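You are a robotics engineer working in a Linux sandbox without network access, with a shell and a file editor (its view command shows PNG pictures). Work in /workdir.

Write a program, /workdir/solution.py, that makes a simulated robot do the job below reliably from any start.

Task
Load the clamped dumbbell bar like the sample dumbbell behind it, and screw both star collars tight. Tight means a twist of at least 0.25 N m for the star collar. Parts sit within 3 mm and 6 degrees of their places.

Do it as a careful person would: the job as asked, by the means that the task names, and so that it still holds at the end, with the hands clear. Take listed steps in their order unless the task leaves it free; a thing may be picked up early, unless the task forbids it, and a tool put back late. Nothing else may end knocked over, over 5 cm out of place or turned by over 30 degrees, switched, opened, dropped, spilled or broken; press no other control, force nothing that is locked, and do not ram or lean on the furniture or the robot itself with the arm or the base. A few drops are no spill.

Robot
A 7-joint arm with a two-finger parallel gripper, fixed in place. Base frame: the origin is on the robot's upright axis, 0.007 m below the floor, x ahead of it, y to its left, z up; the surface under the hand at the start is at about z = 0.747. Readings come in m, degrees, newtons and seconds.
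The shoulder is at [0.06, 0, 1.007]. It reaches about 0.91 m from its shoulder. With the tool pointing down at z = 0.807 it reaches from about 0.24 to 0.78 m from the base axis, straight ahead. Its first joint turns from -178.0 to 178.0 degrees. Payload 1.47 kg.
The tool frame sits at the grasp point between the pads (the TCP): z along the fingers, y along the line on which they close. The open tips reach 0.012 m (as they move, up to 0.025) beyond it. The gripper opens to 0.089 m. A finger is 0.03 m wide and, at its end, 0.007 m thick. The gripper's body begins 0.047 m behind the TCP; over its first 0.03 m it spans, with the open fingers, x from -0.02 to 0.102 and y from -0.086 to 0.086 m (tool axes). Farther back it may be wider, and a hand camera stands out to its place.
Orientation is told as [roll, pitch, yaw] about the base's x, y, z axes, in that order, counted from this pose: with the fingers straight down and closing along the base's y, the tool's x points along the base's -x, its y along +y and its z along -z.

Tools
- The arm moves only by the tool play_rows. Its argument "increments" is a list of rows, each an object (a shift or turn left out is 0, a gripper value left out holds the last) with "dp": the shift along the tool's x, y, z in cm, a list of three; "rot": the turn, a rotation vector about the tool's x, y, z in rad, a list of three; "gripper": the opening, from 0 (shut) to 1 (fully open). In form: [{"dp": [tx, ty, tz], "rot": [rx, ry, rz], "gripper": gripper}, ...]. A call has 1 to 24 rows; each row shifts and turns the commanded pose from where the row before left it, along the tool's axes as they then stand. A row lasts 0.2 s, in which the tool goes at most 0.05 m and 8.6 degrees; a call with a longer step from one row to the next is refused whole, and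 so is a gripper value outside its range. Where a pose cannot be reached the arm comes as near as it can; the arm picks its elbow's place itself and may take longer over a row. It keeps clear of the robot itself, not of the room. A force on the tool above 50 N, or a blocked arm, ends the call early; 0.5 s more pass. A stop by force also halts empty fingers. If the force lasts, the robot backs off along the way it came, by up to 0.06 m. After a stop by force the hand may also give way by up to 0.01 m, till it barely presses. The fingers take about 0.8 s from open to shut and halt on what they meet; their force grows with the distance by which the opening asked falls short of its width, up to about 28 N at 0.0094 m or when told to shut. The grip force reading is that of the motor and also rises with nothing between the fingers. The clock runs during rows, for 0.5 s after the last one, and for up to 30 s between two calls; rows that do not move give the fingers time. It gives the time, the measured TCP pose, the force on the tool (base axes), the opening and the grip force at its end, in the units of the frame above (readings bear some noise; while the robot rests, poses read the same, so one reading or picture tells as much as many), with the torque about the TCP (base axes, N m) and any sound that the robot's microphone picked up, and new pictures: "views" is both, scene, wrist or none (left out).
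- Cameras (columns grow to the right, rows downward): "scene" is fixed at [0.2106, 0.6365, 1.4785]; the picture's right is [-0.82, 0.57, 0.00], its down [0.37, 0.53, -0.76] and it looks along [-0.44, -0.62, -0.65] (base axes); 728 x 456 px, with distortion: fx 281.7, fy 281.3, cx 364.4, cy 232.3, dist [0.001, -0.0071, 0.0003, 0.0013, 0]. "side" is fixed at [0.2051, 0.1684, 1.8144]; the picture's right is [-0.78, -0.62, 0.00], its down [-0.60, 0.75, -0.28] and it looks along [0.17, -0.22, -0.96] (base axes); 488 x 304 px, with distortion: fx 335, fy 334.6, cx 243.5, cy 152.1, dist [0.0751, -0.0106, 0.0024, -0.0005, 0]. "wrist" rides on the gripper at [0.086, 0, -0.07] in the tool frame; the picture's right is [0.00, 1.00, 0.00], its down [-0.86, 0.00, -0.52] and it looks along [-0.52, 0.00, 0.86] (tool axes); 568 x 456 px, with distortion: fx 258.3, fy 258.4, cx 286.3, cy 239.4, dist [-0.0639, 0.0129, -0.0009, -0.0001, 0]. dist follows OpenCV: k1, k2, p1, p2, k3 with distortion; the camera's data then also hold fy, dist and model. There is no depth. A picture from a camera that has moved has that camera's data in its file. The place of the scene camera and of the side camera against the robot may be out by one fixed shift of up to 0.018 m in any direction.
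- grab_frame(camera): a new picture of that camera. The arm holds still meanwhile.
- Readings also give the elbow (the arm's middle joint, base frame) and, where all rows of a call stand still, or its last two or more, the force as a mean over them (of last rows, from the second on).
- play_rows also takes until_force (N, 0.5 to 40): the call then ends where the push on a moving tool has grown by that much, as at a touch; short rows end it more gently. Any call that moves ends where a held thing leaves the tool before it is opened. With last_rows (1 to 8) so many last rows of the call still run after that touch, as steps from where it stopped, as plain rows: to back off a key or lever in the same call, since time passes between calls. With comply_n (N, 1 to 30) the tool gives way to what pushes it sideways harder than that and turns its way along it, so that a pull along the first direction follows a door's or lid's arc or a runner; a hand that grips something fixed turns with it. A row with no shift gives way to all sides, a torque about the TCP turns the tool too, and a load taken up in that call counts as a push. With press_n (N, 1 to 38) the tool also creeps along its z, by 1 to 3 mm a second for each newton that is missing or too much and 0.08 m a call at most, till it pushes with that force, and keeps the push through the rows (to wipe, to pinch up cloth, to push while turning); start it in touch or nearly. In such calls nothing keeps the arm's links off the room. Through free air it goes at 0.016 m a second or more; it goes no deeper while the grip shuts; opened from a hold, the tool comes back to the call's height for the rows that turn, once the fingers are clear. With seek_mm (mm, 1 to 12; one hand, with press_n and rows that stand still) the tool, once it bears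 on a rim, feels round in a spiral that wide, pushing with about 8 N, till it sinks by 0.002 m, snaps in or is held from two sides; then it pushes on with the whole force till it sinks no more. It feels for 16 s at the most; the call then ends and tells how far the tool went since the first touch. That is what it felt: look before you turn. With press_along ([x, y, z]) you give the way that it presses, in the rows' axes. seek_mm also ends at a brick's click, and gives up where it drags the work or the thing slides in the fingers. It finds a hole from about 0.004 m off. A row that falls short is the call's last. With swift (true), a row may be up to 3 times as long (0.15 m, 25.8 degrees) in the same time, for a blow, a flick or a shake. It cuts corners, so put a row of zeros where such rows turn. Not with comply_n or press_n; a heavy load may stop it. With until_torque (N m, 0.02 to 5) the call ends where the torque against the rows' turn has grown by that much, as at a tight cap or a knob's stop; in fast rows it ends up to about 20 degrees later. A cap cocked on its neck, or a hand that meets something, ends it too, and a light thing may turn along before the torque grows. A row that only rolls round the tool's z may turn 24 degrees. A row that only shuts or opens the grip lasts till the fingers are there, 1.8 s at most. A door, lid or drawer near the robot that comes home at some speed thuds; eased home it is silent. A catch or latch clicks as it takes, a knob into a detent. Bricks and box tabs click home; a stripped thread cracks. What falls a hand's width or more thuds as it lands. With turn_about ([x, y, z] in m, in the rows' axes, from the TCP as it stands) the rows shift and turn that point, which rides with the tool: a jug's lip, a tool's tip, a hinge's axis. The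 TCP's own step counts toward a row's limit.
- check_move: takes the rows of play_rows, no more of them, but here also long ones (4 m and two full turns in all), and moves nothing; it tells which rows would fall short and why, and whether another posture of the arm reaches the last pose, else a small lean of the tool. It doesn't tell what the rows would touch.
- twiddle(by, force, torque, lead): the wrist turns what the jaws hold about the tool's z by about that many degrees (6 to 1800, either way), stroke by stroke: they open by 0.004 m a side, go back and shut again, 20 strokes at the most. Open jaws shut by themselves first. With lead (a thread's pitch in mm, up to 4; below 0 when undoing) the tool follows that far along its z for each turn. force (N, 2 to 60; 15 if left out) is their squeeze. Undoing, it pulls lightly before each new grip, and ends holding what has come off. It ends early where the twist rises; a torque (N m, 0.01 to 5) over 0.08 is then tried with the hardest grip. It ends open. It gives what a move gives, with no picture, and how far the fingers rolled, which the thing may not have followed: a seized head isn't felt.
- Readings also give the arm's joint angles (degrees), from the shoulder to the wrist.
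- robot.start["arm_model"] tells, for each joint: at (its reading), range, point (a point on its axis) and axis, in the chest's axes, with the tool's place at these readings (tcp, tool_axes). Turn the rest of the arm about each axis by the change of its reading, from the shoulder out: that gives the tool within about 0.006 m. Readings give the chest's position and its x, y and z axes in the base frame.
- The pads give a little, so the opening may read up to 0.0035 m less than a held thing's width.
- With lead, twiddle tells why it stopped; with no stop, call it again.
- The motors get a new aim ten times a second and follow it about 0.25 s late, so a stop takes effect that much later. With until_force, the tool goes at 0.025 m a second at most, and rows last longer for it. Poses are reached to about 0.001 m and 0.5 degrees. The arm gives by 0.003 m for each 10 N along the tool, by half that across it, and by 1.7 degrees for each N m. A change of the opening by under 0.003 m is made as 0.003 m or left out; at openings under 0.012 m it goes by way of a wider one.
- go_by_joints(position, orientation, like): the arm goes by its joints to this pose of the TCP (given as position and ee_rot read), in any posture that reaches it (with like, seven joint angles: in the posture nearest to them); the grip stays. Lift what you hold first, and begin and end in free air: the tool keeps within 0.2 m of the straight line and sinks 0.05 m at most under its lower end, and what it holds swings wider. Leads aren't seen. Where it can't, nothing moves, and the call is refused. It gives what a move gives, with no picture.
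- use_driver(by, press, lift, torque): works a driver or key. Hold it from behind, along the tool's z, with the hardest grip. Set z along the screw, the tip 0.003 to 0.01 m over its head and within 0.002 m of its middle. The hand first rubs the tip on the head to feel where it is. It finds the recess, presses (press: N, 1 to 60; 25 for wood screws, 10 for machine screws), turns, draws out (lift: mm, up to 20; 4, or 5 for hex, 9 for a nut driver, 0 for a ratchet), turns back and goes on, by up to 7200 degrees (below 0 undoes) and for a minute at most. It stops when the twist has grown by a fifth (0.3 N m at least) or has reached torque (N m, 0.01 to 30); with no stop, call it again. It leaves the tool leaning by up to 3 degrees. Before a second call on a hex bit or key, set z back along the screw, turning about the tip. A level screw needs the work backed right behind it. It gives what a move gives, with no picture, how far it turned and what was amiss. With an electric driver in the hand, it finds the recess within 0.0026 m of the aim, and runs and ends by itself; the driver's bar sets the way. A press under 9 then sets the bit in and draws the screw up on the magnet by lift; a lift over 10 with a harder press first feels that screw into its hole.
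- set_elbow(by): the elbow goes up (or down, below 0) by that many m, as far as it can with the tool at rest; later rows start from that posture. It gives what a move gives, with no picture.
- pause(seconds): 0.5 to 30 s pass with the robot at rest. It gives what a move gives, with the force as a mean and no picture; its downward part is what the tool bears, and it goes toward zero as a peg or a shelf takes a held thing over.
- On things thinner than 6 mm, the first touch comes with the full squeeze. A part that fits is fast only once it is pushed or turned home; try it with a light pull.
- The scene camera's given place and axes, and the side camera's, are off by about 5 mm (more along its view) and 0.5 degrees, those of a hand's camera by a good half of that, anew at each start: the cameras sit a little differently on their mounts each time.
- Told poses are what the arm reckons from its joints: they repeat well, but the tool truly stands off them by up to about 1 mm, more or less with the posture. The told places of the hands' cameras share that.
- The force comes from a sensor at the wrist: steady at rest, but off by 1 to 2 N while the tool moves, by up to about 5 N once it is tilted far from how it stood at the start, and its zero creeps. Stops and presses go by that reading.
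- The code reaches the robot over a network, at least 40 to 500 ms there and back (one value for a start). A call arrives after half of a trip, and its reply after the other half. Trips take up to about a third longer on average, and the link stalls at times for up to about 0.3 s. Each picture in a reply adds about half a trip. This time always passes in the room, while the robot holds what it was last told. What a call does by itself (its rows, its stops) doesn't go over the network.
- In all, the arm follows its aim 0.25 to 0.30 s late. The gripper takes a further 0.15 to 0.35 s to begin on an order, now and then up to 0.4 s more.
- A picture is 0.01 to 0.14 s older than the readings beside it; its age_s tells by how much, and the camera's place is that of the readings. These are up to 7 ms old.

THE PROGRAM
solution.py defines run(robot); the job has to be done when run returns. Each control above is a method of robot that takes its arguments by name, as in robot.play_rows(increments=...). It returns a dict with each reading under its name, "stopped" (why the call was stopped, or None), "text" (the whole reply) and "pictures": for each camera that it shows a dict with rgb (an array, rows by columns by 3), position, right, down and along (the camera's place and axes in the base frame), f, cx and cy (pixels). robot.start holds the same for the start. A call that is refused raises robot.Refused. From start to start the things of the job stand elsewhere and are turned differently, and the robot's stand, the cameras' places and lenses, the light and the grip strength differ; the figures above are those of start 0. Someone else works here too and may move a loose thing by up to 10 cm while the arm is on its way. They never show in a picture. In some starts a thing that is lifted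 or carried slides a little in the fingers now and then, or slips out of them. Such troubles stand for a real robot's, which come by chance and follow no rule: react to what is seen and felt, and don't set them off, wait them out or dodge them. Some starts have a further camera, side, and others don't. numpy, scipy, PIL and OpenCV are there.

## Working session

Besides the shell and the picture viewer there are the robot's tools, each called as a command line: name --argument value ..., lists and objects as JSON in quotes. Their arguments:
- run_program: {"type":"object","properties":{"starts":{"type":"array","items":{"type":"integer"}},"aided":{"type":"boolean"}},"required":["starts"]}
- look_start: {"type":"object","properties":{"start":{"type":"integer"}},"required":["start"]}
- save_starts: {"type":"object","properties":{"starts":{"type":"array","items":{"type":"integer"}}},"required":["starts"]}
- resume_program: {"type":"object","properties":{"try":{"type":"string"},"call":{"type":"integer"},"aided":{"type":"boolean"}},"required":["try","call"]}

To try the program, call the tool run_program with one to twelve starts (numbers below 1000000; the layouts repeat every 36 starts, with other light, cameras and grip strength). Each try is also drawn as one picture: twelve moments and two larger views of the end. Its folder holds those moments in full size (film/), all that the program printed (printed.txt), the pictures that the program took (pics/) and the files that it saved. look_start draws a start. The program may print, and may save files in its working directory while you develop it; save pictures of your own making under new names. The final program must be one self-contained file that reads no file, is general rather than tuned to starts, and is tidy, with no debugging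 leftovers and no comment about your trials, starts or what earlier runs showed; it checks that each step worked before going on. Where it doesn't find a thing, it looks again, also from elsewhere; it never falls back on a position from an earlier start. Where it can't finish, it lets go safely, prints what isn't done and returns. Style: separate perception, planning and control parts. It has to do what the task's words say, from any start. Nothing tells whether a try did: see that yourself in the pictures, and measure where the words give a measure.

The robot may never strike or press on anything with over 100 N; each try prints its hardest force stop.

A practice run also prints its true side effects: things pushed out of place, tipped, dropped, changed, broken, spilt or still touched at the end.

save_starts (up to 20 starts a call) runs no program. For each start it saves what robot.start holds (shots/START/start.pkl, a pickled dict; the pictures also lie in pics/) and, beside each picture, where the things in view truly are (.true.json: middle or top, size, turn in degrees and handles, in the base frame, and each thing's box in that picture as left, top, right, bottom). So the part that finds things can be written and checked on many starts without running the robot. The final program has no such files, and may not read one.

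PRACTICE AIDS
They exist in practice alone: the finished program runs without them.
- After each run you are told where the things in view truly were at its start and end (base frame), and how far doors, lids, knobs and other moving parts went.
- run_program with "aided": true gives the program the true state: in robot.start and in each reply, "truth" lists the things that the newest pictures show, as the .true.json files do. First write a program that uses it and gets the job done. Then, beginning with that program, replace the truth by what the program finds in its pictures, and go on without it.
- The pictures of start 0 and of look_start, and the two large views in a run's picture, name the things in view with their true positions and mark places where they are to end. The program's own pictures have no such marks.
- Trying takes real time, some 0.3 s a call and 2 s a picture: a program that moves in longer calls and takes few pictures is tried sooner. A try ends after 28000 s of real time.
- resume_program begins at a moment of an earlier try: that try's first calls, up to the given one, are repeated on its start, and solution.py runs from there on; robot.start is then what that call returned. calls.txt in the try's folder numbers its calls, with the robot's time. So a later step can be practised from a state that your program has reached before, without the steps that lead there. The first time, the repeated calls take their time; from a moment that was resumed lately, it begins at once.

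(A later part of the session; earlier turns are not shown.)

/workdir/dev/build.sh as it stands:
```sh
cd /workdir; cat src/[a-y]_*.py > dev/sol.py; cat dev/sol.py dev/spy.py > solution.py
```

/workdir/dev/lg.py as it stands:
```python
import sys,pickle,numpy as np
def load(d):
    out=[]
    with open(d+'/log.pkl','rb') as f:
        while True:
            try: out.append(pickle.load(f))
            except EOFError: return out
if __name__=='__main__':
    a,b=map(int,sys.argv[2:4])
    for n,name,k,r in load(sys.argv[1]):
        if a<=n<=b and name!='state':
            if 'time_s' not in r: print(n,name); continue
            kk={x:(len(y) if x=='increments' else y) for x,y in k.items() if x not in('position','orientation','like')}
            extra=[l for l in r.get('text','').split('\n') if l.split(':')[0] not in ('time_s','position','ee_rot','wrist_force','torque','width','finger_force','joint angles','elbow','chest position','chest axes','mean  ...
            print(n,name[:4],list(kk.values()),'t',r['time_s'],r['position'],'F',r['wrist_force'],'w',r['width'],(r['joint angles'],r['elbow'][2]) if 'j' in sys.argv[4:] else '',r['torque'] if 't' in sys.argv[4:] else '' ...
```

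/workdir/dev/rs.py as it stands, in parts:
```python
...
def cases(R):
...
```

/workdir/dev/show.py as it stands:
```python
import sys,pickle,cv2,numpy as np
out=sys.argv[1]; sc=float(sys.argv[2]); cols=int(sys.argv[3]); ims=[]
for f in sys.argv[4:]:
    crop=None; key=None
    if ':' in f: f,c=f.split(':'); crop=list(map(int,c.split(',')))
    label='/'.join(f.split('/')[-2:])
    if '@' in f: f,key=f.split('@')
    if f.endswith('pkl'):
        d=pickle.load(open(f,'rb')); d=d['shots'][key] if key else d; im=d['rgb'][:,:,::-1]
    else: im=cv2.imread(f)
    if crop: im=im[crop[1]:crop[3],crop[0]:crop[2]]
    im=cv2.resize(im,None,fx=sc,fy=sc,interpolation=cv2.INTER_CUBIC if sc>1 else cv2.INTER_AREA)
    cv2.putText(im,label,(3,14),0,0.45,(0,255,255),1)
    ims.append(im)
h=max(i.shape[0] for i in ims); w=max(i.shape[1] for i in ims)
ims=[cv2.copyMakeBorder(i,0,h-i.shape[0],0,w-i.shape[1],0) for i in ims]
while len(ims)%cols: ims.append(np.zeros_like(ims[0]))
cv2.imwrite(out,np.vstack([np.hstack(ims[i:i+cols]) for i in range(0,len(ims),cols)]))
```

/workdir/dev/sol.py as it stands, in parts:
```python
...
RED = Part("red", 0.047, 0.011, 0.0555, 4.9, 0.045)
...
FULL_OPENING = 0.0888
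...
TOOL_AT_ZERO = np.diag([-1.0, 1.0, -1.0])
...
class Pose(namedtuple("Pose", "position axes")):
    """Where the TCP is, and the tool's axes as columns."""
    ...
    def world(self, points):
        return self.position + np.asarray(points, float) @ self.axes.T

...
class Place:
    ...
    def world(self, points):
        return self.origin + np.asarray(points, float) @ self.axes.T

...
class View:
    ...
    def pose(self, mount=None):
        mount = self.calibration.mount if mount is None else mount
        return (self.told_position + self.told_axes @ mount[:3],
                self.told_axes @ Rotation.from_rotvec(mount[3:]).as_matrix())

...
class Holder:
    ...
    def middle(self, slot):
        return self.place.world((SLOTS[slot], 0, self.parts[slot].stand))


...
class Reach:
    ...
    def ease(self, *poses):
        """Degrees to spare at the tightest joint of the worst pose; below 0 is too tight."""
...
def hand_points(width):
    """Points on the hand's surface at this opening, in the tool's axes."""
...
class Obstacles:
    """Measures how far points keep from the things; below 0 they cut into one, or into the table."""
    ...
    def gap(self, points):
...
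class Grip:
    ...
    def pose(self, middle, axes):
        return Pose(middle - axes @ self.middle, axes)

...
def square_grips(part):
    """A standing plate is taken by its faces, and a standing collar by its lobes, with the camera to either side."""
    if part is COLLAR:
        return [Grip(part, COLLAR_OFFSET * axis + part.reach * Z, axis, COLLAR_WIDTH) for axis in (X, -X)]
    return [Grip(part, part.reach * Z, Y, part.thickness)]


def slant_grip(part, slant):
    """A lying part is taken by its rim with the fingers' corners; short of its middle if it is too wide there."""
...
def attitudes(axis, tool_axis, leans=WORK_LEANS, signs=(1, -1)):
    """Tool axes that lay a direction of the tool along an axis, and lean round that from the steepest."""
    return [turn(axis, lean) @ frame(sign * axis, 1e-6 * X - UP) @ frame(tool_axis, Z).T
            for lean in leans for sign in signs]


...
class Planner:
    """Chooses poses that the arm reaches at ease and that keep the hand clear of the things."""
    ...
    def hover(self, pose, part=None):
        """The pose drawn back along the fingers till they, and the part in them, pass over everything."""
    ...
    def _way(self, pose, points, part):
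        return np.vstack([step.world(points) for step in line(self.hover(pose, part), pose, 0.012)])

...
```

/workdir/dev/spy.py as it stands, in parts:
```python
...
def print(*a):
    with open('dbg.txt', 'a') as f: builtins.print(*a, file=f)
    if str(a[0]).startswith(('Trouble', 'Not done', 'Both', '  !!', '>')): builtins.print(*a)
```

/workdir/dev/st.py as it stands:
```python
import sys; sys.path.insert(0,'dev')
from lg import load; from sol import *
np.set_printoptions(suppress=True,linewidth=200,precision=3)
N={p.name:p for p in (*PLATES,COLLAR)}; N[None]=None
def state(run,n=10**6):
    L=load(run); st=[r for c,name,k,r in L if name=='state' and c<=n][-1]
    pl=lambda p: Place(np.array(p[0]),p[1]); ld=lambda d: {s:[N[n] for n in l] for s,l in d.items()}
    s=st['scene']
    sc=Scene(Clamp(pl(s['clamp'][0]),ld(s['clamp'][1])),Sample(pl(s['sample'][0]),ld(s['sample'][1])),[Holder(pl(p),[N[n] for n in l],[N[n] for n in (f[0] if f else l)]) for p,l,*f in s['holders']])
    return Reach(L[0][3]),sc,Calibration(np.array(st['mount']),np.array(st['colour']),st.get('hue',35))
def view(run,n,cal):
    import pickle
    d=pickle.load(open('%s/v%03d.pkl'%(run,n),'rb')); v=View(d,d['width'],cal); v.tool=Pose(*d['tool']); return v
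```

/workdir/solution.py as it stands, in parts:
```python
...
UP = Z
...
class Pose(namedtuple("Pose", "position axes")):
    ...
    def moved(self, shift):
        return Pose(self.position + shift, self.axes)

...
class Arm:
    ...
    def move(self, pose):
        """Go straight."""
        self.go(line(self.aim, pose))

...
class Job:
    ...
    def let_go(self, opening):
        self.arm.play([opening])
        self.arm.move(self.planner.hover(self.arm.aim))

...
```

View /workdir/tmp/o.png

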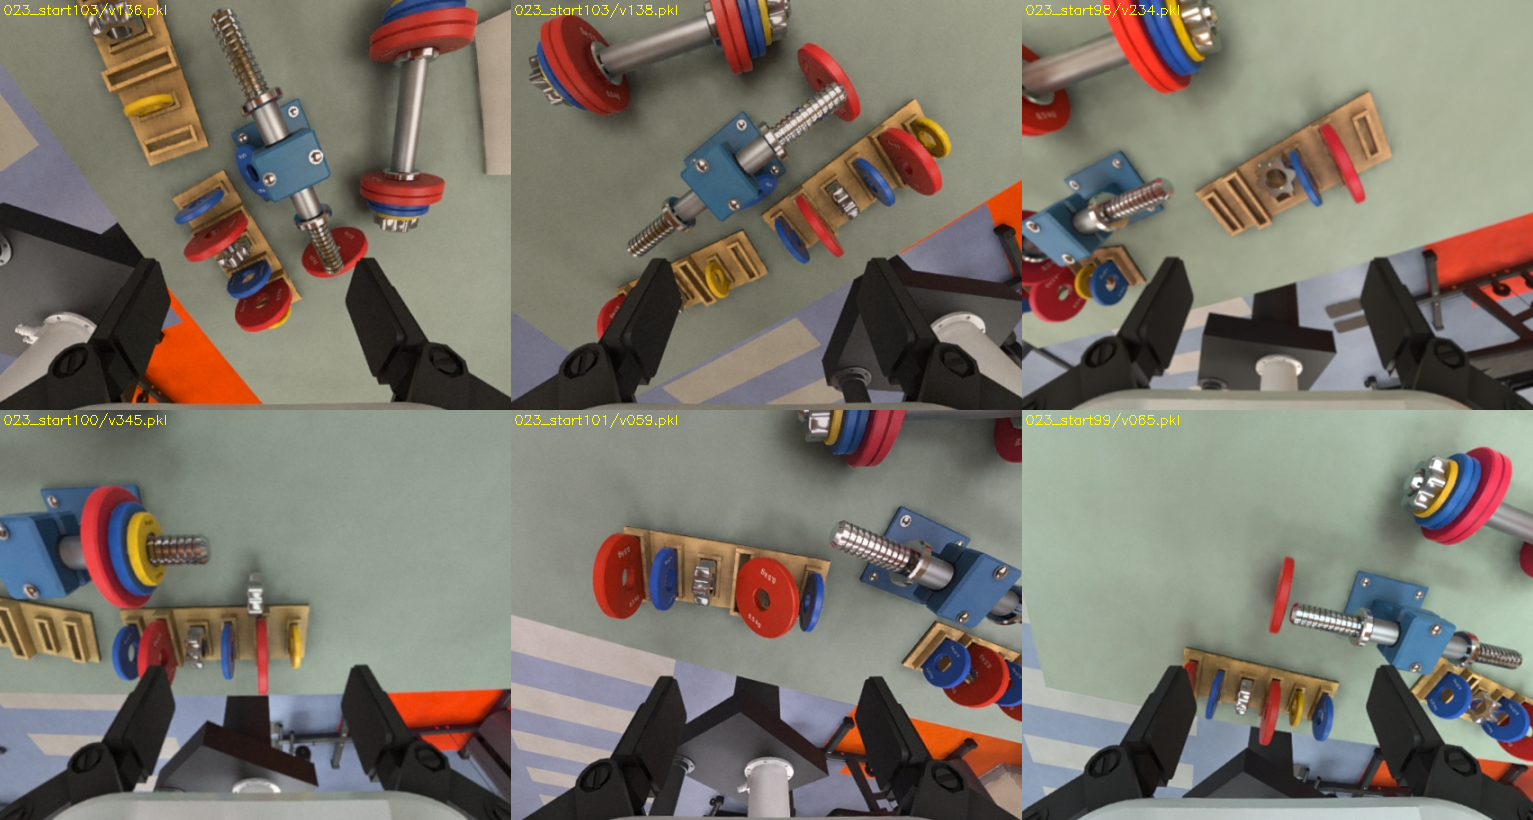

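```bash
cd /workdir && cat > tmp/x.py <<'E'
from rs import *
for s,a in ((98,218),(100,327),(101,41),(99,45),(103,43),(102,121)):
    c=[c for c in cases('runs/023_start%d'%s) if c['a']==a][0]; P=Planner(c['reach'],c['scene']); st=c['stray']; O=Obstacles(P.scene.things)
    print(s,st.part.name,'r=%.2f'%np.hypot(*st.middle[:2]))
    for name,g in [('sq',g) for g in square_grips(st.part)]+[(sl,slant_grip(st.part,sl)) for sl in (55,35,15) if st.part is not RED]:
        o=[]
        for ax in attitudes(st.axis,g.axis,range(-180,180,10)):
            if ax[2,2]<-0.4:
                p=g.pose(st.middle,ax); e=P.reach.ease(p,P.hover(p,st.part)); gap=1000*O.gap(P._way(p,hand_points(g.opening),st.part))
                o.append((min(e,gap),np.degrees(np.arccos(-ax[2,2])),e,gap))
        print('   ',name,[tuple(int(round(v)) for v in x[1:]) for x in sorted(o)[::-1][:3]],'roomy:',[tuple(int(round(v)) for v in x[1:]) for x in sorted(o,key=lambda x:-x[2]) if x[3]>1][:2])
E
dev/py tmp/x.py; grep -h took runs/022_start8[678]/dbg.txt | cut -c1-14 | sort | uniq -c | tr '\n' ' '
```

```text
98 collar r=0.63
    sq [] roomy: []
    sq [] roomy: []
    55 [(44, 32, -5), (46, 5, -5), (42, 31, -5)] roomy: []
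    35 [(30, 9, -3), (25, 32, -4), (23, 42, -4)] roomy: []
    15 [(26, 34, 6), (27, 24, 5), (25, 41, 4)] roomy: [(23, 42, 4), (25, 41, 4)]
100 collar r=0.62
    sq [(10, 33, -5), (20, -4, -8), (10, 33, -8)] roomy: []
    sq [(10, 33, -5), (20, -4, -8), (10, 33, -8)] roomy: []
    55 [(35, 8, -5), (35, 31, -7), (37, 29, -7)] roomy: []
    35 [(65, 1, -20), (63, 3, -20), (61, 8, -20)] roomy: []
    15 [] roomy: []
101 red r=0.55
    sq [(51, 1, -3), (48, 16, -3), (48, 36, -11)] roomy: []
99 red r=0.69
    sq [(30, -1, -5), (30, -1, -5), (20, 14, -6)] roomy: [(50, -50, 5), (60, -90, 13)]
103 red r=0.58
    sq [(10, 34, -10), (10, 18, -10), (20, 1, -11)] roomy: [(40, -37, 2), (40, -90, 4)]
102 blue r=0.65
    sq [] roomy: []
    55 [(55, 7, -8), (55, -3, -8), (55, 17, -8)] roomy: []
    35 [(35, 14, -10), (35, 27, -10), (35, 6, -11)] roomy: []
    15 [(15, 18, -10), (15, 29, -10), (15, 36, -11)] roomy: []
      4   took w=10.8        8   took w=10.9        2   took w=49.9        2   took w=50.0        2   took w=50.1        2   took w=8.0 [       2   took w=8.1 [       2   took w=8.2 [       4   took w=8.7 [       4   took w=8.8 [       3   took w=9.0 [       1   took w=9.4 [ 
```

```bash
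cd /workdir && dev/py dev/resume.py runs/023_start97 46 '
st=Stray(RED,scene.clamp.place.world((0.156,0.002,0.0055)),UP)
g,p=planner.rescue(st,1)
fw=unit(p.axes[:,2]*(1,1,0))
job.come_over(p,FULL_OPENING); job.come_down(p.moved(-0.003*fw))
arm.play(line(arm.aim,p.moved(0.012*fw),0.002)+REST); print(">push",arm.width,arm.force); scout.view()
arm.play([0.0]); print(">shut",arm.width,arm.force,arm.reading["finger_force"]); scout.view()
for i in range(4):
    arm.play(line(arm.aim,arm.aim.moved(0.012*UP-0.012*fw),0.003)+REST); print(">lift",arm.width,arm.force,arm.torque)
scout.view(); robot.grab_frame(camera="scene")
arm.move(planner.hover(arm.aim,RED)); print(">hover",arm.width,arm.force,arm.torque); scout.view()
arm.play(REST*8); print(">hover",arm.width,arm.force,arm.torque); robot.grab_frame(camera="scene")
'
```

```text
(no output)
```

resume_program --try "023_start97" --call 46 --aided true

```text
start 97: the program ran to its end; ended at 119 s after 17 calls; force stops 0; side effects: none; picture: runs/024_start97/film.png
truly, at the start (base frame, m): red weight plate middle [0.084, 0.489, 0.802], turned 49.0 degrees; red weight plate middle [-0.016, 0.575, 0.802], turned 49.0 degrees; blue weight plate middle [0.151, 0.432, 0.791], turned 49.0 degrees; blue weight plate middle [0.017, 0.547, 0.791], turned 49.0 degrees; yellow weight plate middle [0.117, 0.461, 0.784], turned 49.0 degrees; red weight plate middle [0.308, 0.383, 0.802], turned 59.0 degrees; red weight plate middle [0.421, 0.315, 0.802], turned 59.0 degrees; blue weight plate middle [0.27, 0.406, 0.791], turned 59.0 degrees; blue weight plate middle [0.383, 0.338, 0.791], turned 59.0 degrees; yellow weight plate middle [0.459, 0.292, 0.784], turned 59.0 degrees; star collar middle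 [0.051, 0.518, 0.783], turned -40.0 degrees; star collar middle [0.346, 0.36, 0.783], turned -30.0 degrees; slotted plate holder middle [0.364, 0.349, 0.759], turned -31.0 degrees
truly, at the end (base frame, m): red weight plate middle [0.084, 0.489, 0.802], turned 49.0 degrees; red weight plate middle [-0.016, 0.575, 0.802], turned 49.0 degrees; blue weight plate middle [0.151, 0.432, 0.791], turned 49.0 degrees; blue weight plate middle [0.017, 0.547, 0.791], turned 49.0 degrees; yellow weight plate middle [0.117, 0.461, 0.784], turned 49.0 degrees; red weight plate middle [0.249, 0.638, 0.752], turned -78.0 degrees; red weight plate middle [0.421, 0.315, 0.802], turned 59.0 degrees; blue weight plate middle [0.27, 0.406, 0.791], turned 59.0 degrees; blue weight plate middle [0.383, 0.338, 0.791], turned 59.0 degrees; yellow weight plate middle [0.459, 0.292, 0.784], turned 59.0 degrees; star collar middle [0.051, 0.518, 0.783], turned -40.0 degrees; star collar middle [0.346, 0.36, 0.783], turned 149.0 degrees; slotted plate holder middle [0.067, 0.504, 0.759], turned -41.0 degrees
>push 0.0892 [-2.34 -0.2   3.37]
>shut 0.0836 [-3.32 -1.13  6.61] 24.1
  !! call 54 t 101.6 stopped in row 6: the held thing left the tool; the commanded pose is now the measured one {}
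>lift 0.0265 [-3.2 -1.8  9.6] [-0.13  0.14 -0.09]
>lift 0.0 [-0.14  0.2   1.51] [-0.05  0.16 -0.03]
>lift 0.0 [-0.06  0.12  1.63] [-0.06  0.22 -0.03]
>lift 0.0 [-0.23  0.05  1.59] [-0.07  0.17 -0.05]
>hover 0.0 [-0.53  0.    1.3 ] [-0.07  0.06 -0.05]
>hover 0.0 [-0.42  0.19  1.15] [-0.04  0.06 -0.03]
```

```bash
cd /workdir && dev/py dev/resume.py runs/023_start97 46 '
st=Stray(RED,scene.clamp.place.world((0.156,0.002,0.0055)),UP)
corner=tip_reach(0)*Z-FINGER_HALF_WIDTH*X
g=Grip(RED,corner,-turn(Y,50)[:,0],0.0)
p=planner._choose("x",[g.pose(st.middle,a) for a in attitudes(UP,g.axis,ALL_LEANS) if a[2,2]<-0.4],hand_points(0.0),scene.things)
job.come_over(p,0.0); job.come_down(p); d=0.08*scene.clamp.place.along
print(">drag",arm.feel(p.moved(d),12),arm.force); job.let_go(0.0)
m=st.middle+d*(1-0.005/0.08)
v=scout._views_round(m,scout.CLOSE_VIEWS); st=StraySearch(v,scene,RED).fit(m); print(">",1000*(st.middle-m))
fw=reach.outward(m); ax=upright(yaw_of(fw))
p=Pose(st.middle-(0.015+0.026)*fw+(tip_reach(0.084)-0.0055+0.002)*UP,ax)
job.come_over(p,FULL_OPENING); job.come_down(p)
arm.play(line(arm.aim,p.moved(0.02*fw),0.002)+REST); print(">push",arm.width,arm.force); scout.view()
arm.play([0.0]); print(">shut",arm.width,arm.force,arm.reading["finger_force"]); scout.view()
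for i in range(4):
    arm.play(line(arm.aim,arm.aim.moved(0.012*UP),0.003)+REST); print(">lift",arm.width,arm.force,arm.torque)
scout.view(); robot.grab_frame(camera="scene")
arm.move(planner.hover(arm.aim,RED)); print(">hover",arm.width,arm.force,arm.torque); scout.view()
arm.play(REST*8); print(">hover",arm.width,arm.force,arm.torque)
'
```

```text
(no output)
```

resume_program --try "023_start97" --call 46 --aided true

```text
start 97: the program crashed; ended at 138 s after 21 calls; force stops 0; side effects: none; picture: runs/025_start97/film.png
truly, at the start (base frame, m): red weight plate middle [0.084, 0.489, 0.802], turned 49.0 degrees; red weight plate middle [-0.016, 0.575, 0.802], turned 49.0 degrees; blue weight plate middle [0.151, 0.432, 0.791], turned 49.0 degrees; blue weight plate middle [0.017, 0.547, 0.791], turned 49.0 degrees; yellow weight plate middle [0.117, 0.461, 0.784], turned 49.0 degrees; red weight plate middle [0.308, 0.383, 0.802], turned 59.0 degrees; red weight plate middle [0.421, 0.315, 0.802], turned 59.0 degrees; blue weight plate middle [0.27, 0.406, 0.791], turned 59.0 degrees; blue weight plate middle [0.383, 0.338, 0.791], turned 59.0 degrees; yellow weight plate middle [0.459, 0.292, 0.784], turned 59.0 degrees; star collar middle [0.051, 0.518, 0.783], turned -40.0 degrees; star collar middle [0.346, 0.36, 0.783], turned -30.0 degrees; slotted plate holder middle [0.364, 0.349, 0.759], turned -31.0 degrees
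truly, at the end (base frame, m): red weight plate middle [0.084, 0.489, 0.802], turned 49.0 degrees; red weight plate middle [-0.016, 0.575, 0.802], turned 49.0 degrees; blue weight plate middle [0.151, 0.432, 0.791], turned 49.0 degrees; blue weight plate middle [0.017, 0.547, 0.791], turned 49.0 degrees; yellow weight plate middle [0.117, 0.461, 0.784], turned 49.0 degrees; red weight plate middle [0.168, 0.684, 0.752], turned -73.0 degrees; red weight plate middle [0.421, 0.315, 0.802], turned 59.0 degrees; blue weight plate middle [0.27, 0.406, 0.791], turned 59.0 degrees; blue weight plate middle [0.383, 0.338, 0.791], turned 59.0 degrees; yellow weight plate middle [0.459, 0.292, 0.784], turned 59.0 degrees; star collar middle [0.051, 0.518, 0.783], turned -40.0 degrees; star collar middle [0.346, 0.36, 0.783], turned 149.0 degrees; slotted plate holder middle [0.067, 0.504, 0.759], turned -41.0 degrees; sample dumbbell middle [0.468, 0.629, 0.794], turned -50.0 degrees; slotted plate holder middle [0.364, 0.349, 0.759], turned -31.0 degrees; sample sign middle [0.589, 0.723, 0.828], turned -44.0 degrees
>drag False [ 1.  -1.9  4. ]
> [4.8    1.0667 0.    ]
Traceback (most recent call last):
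  File "solution.py", line 1858, in run
    job.come_over(p,FULL_OPENING); job.come_down(p)
                                   ~~~~~~~~~~~~~^^^
  File "solution.py", line 1605, in come_down
    raise Trouble("the hand met something on its way down")
<run_path>.Trouble: the hand met something on its way down
```

```bash
cd /workdir && dev/py dev/lg.py runs/025_start97 66 68 | cut -c1-150; cat > tmp/x.py <<'E'
from rs import *
P=lambda r:Pose(np.array(r['position']),Rotation.from_euler('xyz',r['ee_rot'],degrees=True).as_matrix()@TOOL_AT_ZERO)
def low(r,sc): return 1000*(P(r).world(hand_points(min(r['width'],FULL_OPENING)))[:,2].min()-sc.clamp.place.origin[2])
sc=state('runs/023_start97',46)[1]; print(low(load('runs/025_start97')[-1][3],sc),sc.clamp.place.origin)
for s in (96,97,99,100,101,102):
  for c in cases('runs/023_start%d'%s):
    if abs(c['stray'].axis[2])<0.9 or 'no room' in c['out']: continue
    L=[x for x in load(c['R']) if c['a']<x[0]<=c['b'] and x[1]=='play_rows']
    i=[i for i,x in enumerate(L) if x[2].get('until_force')==6][0]
    print(s,c['a'],c['stray'].part.name,'r=%.2f'%np.hypot(*c['stray'].middle[:2]),c['out'][:20],*[('%.1f'%low(x[3],c['scene']),x[3]['wrist_force'],bool(x[3]['stopped'])) for x in L[i-1:i+5] if low(x[3],c['scene'])<25 or x[3]['stopped']][:2])
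E
dev/py tmp/x.py
```

```text
66 play [24, 6] t 136.0 [0.1626, 0.644, 0.8118] F [-0.6, 1.8, 0.6] w 0.0888   
67 play [10, 6] t 137.4 [0.1619, 0.6454, 0.8063] F [-1.7, 2.8, 0.1] w 0.0888   ["stopped in row 4: the force on the tool changed by as much as was ask
46.31803571674875 [0.33  0.523 0.747]
96 312 collar r=0.88 the hand met somethi ('19.2', [-0.2, -1.0, -1.1], True) ('20.0', [-0.3, -1.0, -1.3], False)
96 343 collar r=0.88 the hand met somethi ('23.5', [-0.7, -1.2, -1.2], True) ('25.0', [-0.6, -1.2, -1.1], False)
97 46 red r=0.67 the fingers closed t ('2.4', [-0.4, 0.7, 1.4], False) ('2.7', [-0.3, 0.5, 1.5], False)
97 81 red r=0.69 the fingers closed t ('1.3', [-0.5, 0.4, 1.7], False) ('1.5', [-0.3, 0.4, 1.6], False)
97 181 yellow r=0.70 the hand met somethi ('134.1', [-0.8, 0.0, 0.9], True)
97 213 yellow r=0.70 OK ('2.0', [-0.7, 0.2, 1.5], False) ('2.5', [-0.7, 0.1, 1.5], False)
97 285 collar r=0.52 the thread does not  ('19.7', [0.8, 0.8, 1.2], False) ('19.8', [1.5, 1.1, 1.4], False)
97 448 collar r=0.52 OK ('21.1', [-0.1, -0.2, 0.8], False) ('21.2', [-0.2, -0.3, 1.0], False)
99 120 blue r=0.71 OK ('3.9', [-0.1, 0.1, 0.3], False) ('3.6', [-0.3, 0.2, 0.1], False)
100 107 blue r=0.67 the hand met somethi ('8.9', [-0.2, 1.3, 1.2], True) ('10.2', [0.0, 1.3, 1.3], False)
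100 136 blue r=0.67 OK ('1.6', [0.0, 1.8, 1.7], False) ('0.8', [0.1, 1.4, 1.1], False)
100 264 collar r=0.63 the thread does not  ('21.6', [-0.5, 1.3, 1.5], False) ('21.7', [-0.4, 1.2, 1.7], False)
101 280 collar r=0.70 OK ('2.3', [-0.1, 0.9, -0.3], False) ('2.2', [-0.3, 0.7, -0.3], False)
102 43 red r=0.49 the fingers closed t ('1.7', [0.1, 0.2, -0.3], False) ('0.6', [-0.1, 0.2, -0.4], False)
102 76 red r=0.50 the part has slipped ('2.5', [-0.1, 0.4, -0.4], False) ('2.7', [-0.1, 0.3, -0.5], False)
102 414 collar r=0.73 the hand met somethi ('59.1', [-0.1, -0.2, 0.8], True)
```

```bash
cd /workdir && dev/py dev/lg.py runs/023_start96 337 343 j | cut -c1-190; dev/py dev/lg.py runs/023_start102 443 449 j | cut -c1-190;  dev/py dev/lg.py runs/023_start97 210 212 j | cut -c1-190;  dev/py dev/show.py tmp/o.png 0.9 3 runs/023_start96/v{324,334}.pkl runs/023_start102/v438.pkl
```

```text
337 play [12] t 806.2 [0.3163, 0.7036, 0.9227] F [-0.1, -0.5, -1.1] w 0.0628 ([53.3, 39.2, 19.2, 85.3, 6.0, 24.0, -30.1], 1.203)  
338 go_b [] t 807.7 [0.3158, 0.7033, 0.923] F [-0.2, -0.4, -0.9] w 0.0628 ([67.0, 37.7, 1.8, 84.4, 27.1, 26.4, -43.2], 1.2069)  
339 play [3] t 809.2 [0.3158, 0.7033, 0.923] F [-0.2, -0.5, -1.1] w 0.0628 ([67.0, 37.7, 1.8, 84.4, 27.0, 26.4, -43.0], 1.2069)  
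340 play [24, 6] t 815.1 [0.3158, 0.7722, 0.8277] F [-0.1, -0.8, -1.2] w 0.0628 ([61.6, 59.6, 16.1, 69.8, 31.9, 9.1, -55.3], 1.1121)  
341 play [16, 6] t 818.5 [0.315, 0.8046, 0.782] F [-0.2, -1.0, -1.1] w 0.0628 ([61.7, 74.3, 22.7, 54.6, 30.1, 5.6, -60.4], 1.0403)  ['the forearm leant on something, up to 20 N', 'stops so f
342 play [1] t 820.0 [0.315, 0.8045, 0.7819] F [-0.3, -1.0, -1.3] w 0.0688 ([61.7, 74.3, 22.8, 54.6, 30.1, 5.6, -60.4], 1.0403)  ['stops so far: 1']
343 play [9] t 822.9 [0.3157, 0.7026, 0.9233] F [-0.1, -0.6, -1.2] w 0.0688 ([65.3, 37.6, 4.0, 84.9, 24.8, 25.8, -41.5], 1.2069)  ['stops so far: 1']
443 play [21] t 1013.9 [0.1638, 0.6312, 0.9247] F [0.4, -0.5, 0.1] w 0.0629 ([116.3, 30.6, -32.3, 96.3, -24.7, 46.3, 85.0], 1.237)  
444 go_b [] t 1015.6 [0.1641, 0.632, 0.9238] F [0.2, -0.3, 0.1] w 0.0629 ([89.2, 27.4, 1.1, 94.6, -44.3, 53.4, 95.9], 1.2431)  
445 play [3] t 1016.9 [0.164, 0.632, 0.9237] F [0.3, -0.5, 0.0] w 0.0629 ([89.3, 27.4, 1.0, 94.6, -44.2, 53.4, 95.8], 1.243)  
446 play [24, 6] t 1022.5 [0.2284, 0.6557, 0.8289] F [0.3, -0.5, 0.0] w 0.0629 ([91.2, 41.3, -7.5, 91.7, -60.9, 43.9, 111.3], 1.1931)  
447 play [16, 6] t 1024.3 [0.2332, 0.6584, 0.8239] F [-0.1, -0.2, 0.8] w 0.0629 ([91.5, 42.3, -8.4, 91.4, -62.7, 43.0, 113.3], 1.1891)  ["stopped in row 4: the force on the tool changed by a
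448 play [1] t 1025.7 [0.2331, 0.6571, 0.8239] F [0.2, -0.2, 2.4] w 0.0688 ([91.8, 42.3, -8.6, 91.6, -63.0, 43.3, 113.5], 1.1889)  
449 play [8] t 1028.1 [0.1637, 0.6319, 0.9227] F [0.1, -0.4, 0.0] w 0.0688 ([89.3, 27.6, 1.2, 94.5, -44.9, 53.7, 96.4], 1.2421)  
210 play [23] t 463.6 [0.0461, 0.6633, 0.9313] F [-0.5, 0.2, 1.1] w 0.0659 ([109.8, 42.1, -11.4, 69.4, -29.8, 72.2, 101.5], 1.1902)  
211 play [24, 6] t 465.8 [0.065, 0.6668, 0.906] F [-0.8, 0.0, 0.9] w 0.0659 ([109.7, 44.0, -12.7, 71.6, -32.5, 69.1, 103.5], 1.182)  ['stops so far: 1', "stopped in row 8: the arm was blocke
212 play [1] t 467.1 [0.0649, 0.6667, 0.9058] F [-0.7, 0.0, 1.2] w 0.072 ([109.7, 44.0, -12.7, 71.6, -32.5, 69.1, 103.5], 1.182)  ['stops so far: 1']
```

View /workdir/tmp/o.png

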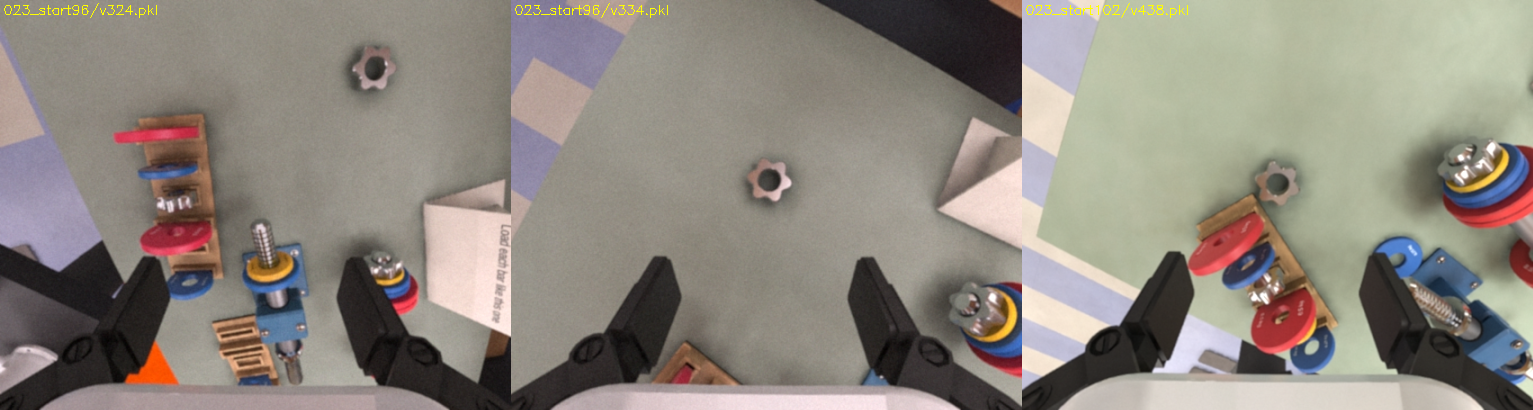

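```bash
cd /workdir && cat > tmp/x.py <<'E'
from st import *
import glob
for R,c in (('runs/023_start97',211),('runs/023_start96',341)):
    print([r['stopped'] for n,name,k,r in load(R) if n==c and name!='state'])
for R in sorted(glob.glob('runs/02[23]*')+glob.glob('runs/019*')):
    for n,name,k,r in load(R):
        if 'leant' in r.get('text','') or 'blocked' in str(r.get('stopped')): print(R,n,r['position'],[l[:80] for l in r['text'].split('\n') if 'leant' in l or 'blocked' in l])
r=load('runs/023_start96')[0][3]; print(np.array(r['arm_model']['point']),r['arm_model']['tcp'],r['arm_model']['range'])
E
dev/py tmp/x.py; ls runs/024_start97/pics | head
```

```text
["stopped in row 8: the arm was blocked (arm near the robot's body); the commanded pose is now the measured one"]
['stopped in row 13: the arm was blocked; the commanded pose is now the measured one']
runs/023_start96 341 [0.315, 0.8046, 0.782] ['the forearm leant on something, up to 20 N', 'stopped in row 13: the arm was blocked; the commanded pose is now the measured o']
runs/023_start96 374 [0.3164, 0.806, 0.7863] ['the forearm leant on something, up to 37 N', 'stopped in row 14: the arm was blocked; the commanded pose is now the measured o']
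runs/023_start96 375 [0.3172, 0.8062, 0.7869] ['the forearm leant on something, up to 17 N']
runs/023_start96 376 [0.317, 0.7071, 0.9215] ['the forearm leant on something, up to 17 N']
runs/023_start97 211 [0.065, 0.6668, 0.906] ["stopped in row 8: the arm was blocked (arm near the robot's body); the commanded"]
[[ 0.06   0.     0.   ]
 [ 0.06   0.     0.   ]
 [-0.011 -0.091  0.269]
 [ 0.027 -0.061  0.289]
 [ 0.292  0.161  0.35 ]
 [ 0.292  0.161  0.35 ]
 [ 0.35   0.211  0.254]] [0.3497, 0.211, 0.1037] [[-175.0, 175.0], [-116.0, 118.0], [-175.0, 175.0], [-3.0, 181.0], [-175.0, 175.0], [-95.0, 178.0], [-175.0, 175.0]]
067_wrist.json
067_wrist.png
069_wrist.json
069_wrist.png
075_wrist.json
075_wrist.png
076_scene.json
076_scene.png
078_wrist.json
078_wrist.png
```

```bash
cd /workdir && dev/py dev/resume.py runs/023_start97 46 '
st=Stray(RED,scene.clamp.place.world((0.156,0.002,0.0055)),UP)
corner=tip_reach(0)*Z-FINGER_HALF_WIDTH*X
g=Grip(RED,corner,-turn(Y,50)[:,0],0.0)
p=planner._choose("x",[g.pose(st.middle,a) for a in attitudes(UP,g.axis,ALL_LEANS) if a[2,2]<-0.4],hand_points(0.0),scene.things)
job.come_over(p,0.0); job.come_down(p); d=0.11*scene.clamp.place.along
print(">drag",arm.feel(p.moved(d),12),arm.force); job.let_go(0.0)
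m=st.middle+d
for k in range(3):
  v=scout._views_round(m,scout.CLOSE_VIEWS); S=StraySearch(v,scene,RED); st=S.fit(S.spots(m,0.1,1)[0]); print(">",1000*(st.middle-m),st.axis,robot.calls); m=st.middle
  fw=turn(UP,(0,-27,-13)[k])@scene.clamp.place.axes[:,1]*(-1,1,-1)[k]; ax=upright(yaw_of(fw*np.sign(fw@reach.outward(m))))
  p=Pose(st.middle-(0.015+0.026)*fw+(tip_reach(0.084)-0.0055+0.002)*UP,ax)
  job.come_over(p,FULL_OPENING); job.come_down(p)
  arm.play(line(arm.aim,p.moved(0.016*fw),0.002)+REST); print(">push",arm.width,arm.force)
  arm.play([0.0]); print(">shut",arm.width,arm.force,arm.reading["finger_force"]); scout.view(); q=arm.aim
  for i in range(4):
    arm.play(line(arm.aim,arm.aim.moved(0.012*UP),0.003)+REST); print(">lift",arm.width,arm.force,arm.torque)
    if arm.width<0.07: break
  scout.view(); robot.grab_frame(camera="scene")
  if arm.width>0.07: arm.feel(q,5)
  job.let_go(FULL_OPENING)
'
```

```text
(no output)
```

resume_program --try "023_start97" --call 46 --aided true

```text
start 97: the program crashed; ended at 104 s after 8 calls; force stops 0; side effects: none; picture: runs/026_start97/film.png
truly, at the start (base frame, m): red weight plate middle [0.084, 0.489, 0.802], turned 49.0 degrees; red weight plate middle [-0.016, 0.575, 0.802], turned 49.0 degrees; blue weight plate middle [0.151, 0.432, 0.791], turned 49.0 degrees; blue weight plate middle [0.017, 0.547, 0.791], turned 49.0 degrees; yellow weight plate middle [0.117, 0.461, 0.784], turned 49.0 degrees; red weight plate middle [0.308, 0.383, 0.802], turned 59.0 degrees; red weight plate middle [0.421, 0.315, 0.802], turned 59.0 degrees; blue weight plate middle [0.27, 0.406, 0.791], turned 59.0 degrees; blue weight plate middle [0.383, 0.338, 0.791], turned 59.0 degrees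; yellow weight plate middle [0.459, 0.292, 0.784], turned 59.0 degrees; star collar middle [0.051, 0.518, 0.783], turned -40.0 degrees; star collar middle [0.346, 0.36, 0.783], turned -30.0 degrees; slotted plate holder middle [0.364, 0.349, 0.759], turned -31.0 degrees
truly, at the end (base frame, m): red weight plate middle [0.084, 0.489, 0.802], turned 49.0 degrees; red weight plate middle [-0.016, 0.575, 0.802], turned 49.0 degrees; blue weight plate middle [0.151, 0.432, 0.791], turned 49.0 degrees; blue weight plate middle [0.017, 0.547, 0.791], turned 49.0 degrees; yellow weight plate middle [0.117, 0.461, 0.784], turned 49.0 degrees; red weight plate middle [0.148, 0.703, 0.752], turned -77.0 degrees; red weight plate middle [0.421, 0.315, 0.802], turned 59.0 degrees; blue weight plate middle [0.27, 0.406, 0.791], turned 59.0 degrees; blue weight plate middle [0.383, 0.338, 0.791], turned 59.0 degrees; yellow weight plate middle [0.459, 0.292, 0.784], turned 59.0 degrees; star collar middle [0.051, 0.518, 0.783], turned -40.0 degrees; star collar middle [0.346, 0.36, 0.783], turned 149.0 degrees; slotted plate holder middle [0.067, 0.504, 0.759], turned -41.0 degrees; sample dumbbell middle [0.468, 0.629, 0.794], turned -50.0 degrees
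>drag False [ 1.7 -2.1  5.5]
Traceback (most recent call last):
  File "solution.py", line 1853, in run
    print(">drag",arm.feel(p.moved(d),12),arm.force); job.let_go(0.0)
                                                      ~~~~~~~~~~^^^^^
  File "solution.py", line 1598, in let_go
    self.arm.move(self.planner.hover(self.arm.aim))
    ~~~~~~~~~~~~~^^^^^^^^^^^^^^^^^^^^^^^^^^^^^^^^^^
  File "solution.py", line 1288, in move
    self.go(line(self.aim, pose))
    ~~~~~~~^^^^^^^^^^^^^^^^^^^^^^
  File "solution.py", line 1283, in go
    if self.play(steps + REST):
       ~~~~~~~~~^^^^^^^^^^^^^^
  File "solution.py", line 1254, in play
    raise Trouble("a pose is out of reach")
<run_path>.Trouble: a pose is out of reach
```

```bash
cd /workdir && python3 - <<'E'
s=open('solution.py').read()
s=s.replace('arm.force); job.let_go(0.0)','arm.force); arm.move(arm.aim.moved(0.17*UP))')
open('solution.py','w').write(s)
E
```

```text
(no output)
```

resume_program --try "023_start97" --call 46 --aided true

```text
start 97: the program crashed; ended at 177 s after 39 calls; force stops 0; side effects: none; picture: runs/027_start97/film.png
truly, at the start (base frame, m): red weight plate middle [0.084, 0.489, 0.802], turned 49.0 degrees; red weight plate middle [-0.016, 0.575, 0.802], turned 49.0 degrees; blue weight plate middle [0.151, 0.432, 0.791], turned 49.0 degrees; blue weight plate middle [0.017, 0.547, 0.791], turned 49.0 degrees; yellow weight plate middle [0.117, 0.461, 0.784], turned 49.0 degrees; red weight plate middle [0.308, 0.383, 0.802], turned 59.0 degrees; red weight plate middle [0.421, 0.315, 0.802], turned 59.0 degrees; blue weight plate middle [0.27, 0.406, 0.791], turned 59.0 degrees; blue weight plate middle [0.383, 0.338, 0.791], turned 59.0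 degrees; yellow weight plate middle [0.459, 0.292, 0.784], turned 59.0 degrees; star collar middle [0.051, 0.518, 0.783], turned -40.0 degrees; star collar middle [0.346, 0.36, 0.783], turned -30.0 degrees; slotted plate holder middle [0.364, 0.349, 0.759], turned -31.0 degrees
truly, at the end (base frame, m): red weight plate middle [0.084, 0.489, 0.802], turned 49.0 degrees; red weight plate middle [-0.016, 0.575, 0.802], turned 49.0 degrees; blue weight plate middle [0.151, 0.432, 0.791], turned 49.0 degrees; blue weight plate middle [0.017, 0.547, 0.791], turned 49.0 degrees; yellow weight plate middle [0.117, 0.461, 0.784], turned 49.0 degrees; red weight plate middle [0.173, 0.73, 0.752], turned -74.0 degrees; red weight plate middle [0.421, 0.315, 0.802], turned 59.0 degrees; blue weight plate middle [0.27, 0.406, 0.791], turned 59.0 degrees; blue weight plate middle [0.383, 0.338, 0.791], turned 59.0 degrees; yellow weight plate middle [0.459, 0.292, 0.784], turned 59.0 degrees; star collar middle [0.051, 0.518, 0.783], turned -40.0 degrees; star collar middle [0.346, 0.36, 0.783], turned 149.0 degrees; slotted plate holder middle [0.067, 0.504, 0.759], turned -41.0 degrees; sample dumbbell middle [0.468, 0.629, 0.794], turned -50.0 degrees
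>drag False [ 1.7 -2.1  5.5]
> [ 9.6    -5.0667  0.    ] [0. 0. 1.] 63
>push 0.0888 [-1.69 -0.42 -0.18]
>shut 0.0857 [-1.45 -0.98  1.27] 26.7
  !! call 70 t 147.7 stopped in row 5: the held thing left the tool; the commanded pose is now the measured one {}
>lift 0.0105 [-1.6 -1.1  1.5] [0.11 0.13 0.04]
> [25.0667 28.      0.    ] [0. 0. 1.] 84
Traceback (most recent call last):
  File "solution.py", line 1859, in run
    job.come_over(p,FULL_OPENING); job.come_down(p)
    ~~~~~~~~~~~~~^^^^^^^^^^^^^^^^
  File "solution.py", line 1601, in come_over
    self.arm.travel(self.planner.hover(pose), opening)
    ~~~~~~~~~~~~~~~^^^^^^^^^^^^^^^^^^^^^^^^^^^^^^^^^^^
  File "solution.py", line 1307, in travel
    self.go([opening] + self.reach.arc(self.aim, pose))
    ~~~~~~~^^^^^^^^^^^^^^^^^^^^^^^^^^^^^^^^^^^^^^^^^^^^
  File "solution.py", line 1283, in go
    if self.play(steps + REST):
       ~~~~~~~~~^^^^^^^^^^^^^^
  File "solution.py", line 1254, in play
    raise Trouble("a pose is out of reach")
<run_path>.Trouble: a pose is out of reach
```

```bash
cd /workdir && dev/py dev/resume.py runs/023_start97 46 '
m=scene.clamp.place.world((0.156,0.002,0.0055))
for depth in (0.009,0.006,0.004):
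  v=scout._views_round(m,scout.CLOSE_VIEWS); S=StraySearch(v,scene,RED); st=S.fit(S.spots(m,0.1,1)[0]); print(">",1000*(st.middle-m),st.axis,robot.calls); m=st.middle
  up=turn(Y,45)[:,0]
  corner=tip_reach(0.035)*Z-FINGER_HALF_WIDTH*X
  gs=[Grip(RED,corner+(depth-0.0055)*up+s*0.027*Y,-up,0.037) for s in (1,-1)]
  p=planner._choose("x",[g.pose(st.middle,a) for a in attitudes(UP,-up,ALL_LEANS) for g in gs if a[2,2]<-0.4],hand_points(0.047),scene.things)
  job.come_over(p,0.047); print(">down",arm.feel(p,6),1000*(arm.pose.position-p.position))
  arm.play([None,0.0]); print(">shut",arm.width,arm.force,arm.reading["finger_force"]); scout.view(); q=arm.aim
  for i in range(4):
    arm.play(line(arm.aim,arm.aim.moved(0.012*UP),0.003)+REST); print(">lift",arm.width,arm.force,arm.torque)
    if arm.width<0.02: break
  t=min((t for t in robot.grab_frame(camera="wrist")["truth"] if "red" in t["name"]),key=lambda t:np.linalg.norm(t["centre"]-m)); print(">",t["centre"],t["tilt"])
  if arm.width>0.02: arm.feel(q,7)
  job.let_go(0.047)
'
```

```text
(no output)
```

resume_program --try "023_start97" --call 46 --aided true

```text
start 97: the program ran to its end; ended at 258 s after 73 calls; force stops 0; side effects: none; picture: runs/028_start97/film.png
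truly, at the start (base frame, m): red weight plate middle [0.084, 0.489, 0.802], turned 49.0 degrees; red weight plate middle [-0.016, 0.575, 0.802], turned 49.0 degrees; blue weight plate middle [0.151, 0.432, 0.791], turned 49.0 degrees; blue weight plate middle [0.017, 0.547, 0.791], turned 49.0 degrees; yellow weight plate middle [0.117, 0.461, 0.784], turned 49.0 degrees; red weight plate middle [0.308, 0.383, 0.802], turned 59.0 degrees; red weight plate middle [0.421, 0.315, 0.802], turned 59.0 degrees; blue weight plate middle [0.27, 0.406, 0.791], turned 59.0 degrees; blue weight plate middle [0.383, 0.338, 0.791], turned 59.0 degrees; yellow weight plate middle [0.459, 0.292, 0.784], turned 59.0 degrees; star collar middle [0.051, 0.518, 0.783], turned -40.0 degrees; star collar middle [0.346, 0.36, 0.783], turned -30.0 degrees; slotted plate holder middle [0.364, 0.349, 0.759], turned -31.0 degrees
truly, at the end (base frame, m): red weight plate middle [0.084, 0.489, 0.802], turned 49.0 degrees; red weight plate middle [-0.016, 0.575, 0.802], turned 49.0 degrees; blue weight plate middle [0.151, 0.432, 0.791], turned 49.0 degrees; blue weight plate middle [0.017, 0.547, 0.791], turned 49.0 degrees; yellow weight plate middle [0.117, 0.461, 0.784], turned 49.0 degrees; red weight plate middle [0.216, 0.621, 0.752], turned -80.0 degrees; red weight plate middle [0.421, 0.315, 0.802], turned 59.0 degrees; blue weight plate middle [0.27, 0.406, 0.791], turned 59.0 degrees; blue weight plate middle [0.383, 0.338, 0.791], turned 59.0 degrees; yellow weight plate middle [0.459, 0.292, 0.784], turned 59.0 degrees; star collar middle [0.051, 0.518, 0.783], turned -40.0 degrees; star collar middle [0.346, 0.36, 0.783], turned 149.0 degrees; slotted plate holder middle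 [0.067, 0.504, 0.759], turned -41.0 degrees; sample dumbbell middle [0.468, 0.629, 0.794], turned -50.0 degrees; slotted plate holder middle [0.364, 0.349, 0.759], turned -31.0 degrees
> [-0.3333 -0.1333  0.    ] [0. 0. 1.] 54
>down False [-0.2603  0.2015 -0.0787]
>shut 0.0357 [0.27 1.28 2.99] 28.0
>lift 0.0349 [-0.08  0.45 -3.42] [ 0.08  0.11 -0.06]
>lift 0.0349 [ 0.08  0.23 -3.7 ] [0.15 0.13 0.  ]
>lift 0.0349 [-0.12  0.34 -3.51] [ 0.12  0.16 -0.02]
>lift 0.0349 [-0.18  0.4  -3.61] [ 0.09  0.15 -0.06]
> [0.216, 0.627, 0.797] 2
> [-1.0667 -3.7333  0.    ] [0. 0. 1.] 79
>down False [ 0.5064 -0.1652  0.6213]
>shut 0.0344 [-0.35  0.48  2.89] 28.0
>lift 0.0344 [-0.18  0.26 -3.64] [ 0.12  0.13 -0.02]
>lift 0.0344 [-0.16  0.17 -3.66] [ 0.1   0.1  -0.04]
>lift 0.0344 [-0.26  0.15 -3.86] [ 0.12  0.12 -0.02]
>lift 0.0344 [-0.18  0.1  -3.73] [0.13 0.15 0.  ]
> [0.216, 0.624, 0.799] 0
> [ 0.2667 -2.9333  0.    ] [0. 0. 1.] 104
>down False [ 0.0397 -0.3319 -1.1787]
>shut 0.0344 [-0.4   1.41  1.48] 27.7
>lift 0.0344 [-0.36  0.13 -3.45] [ 0.11  0.1  -0.03]
>lift 0.0344 [-0.39  0.17 -3.79] [ 0.14  0.09 -0.01]
>lift 0.0344 [-0.48  0.08 -3.53] [ 0.11  0.14 -0.03]
>lift 0.0344 [-0.36  0.04 -3.71] [ 0.12  0.1  -0.02]
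> [0.216, 0.621, 0.8] 0
```

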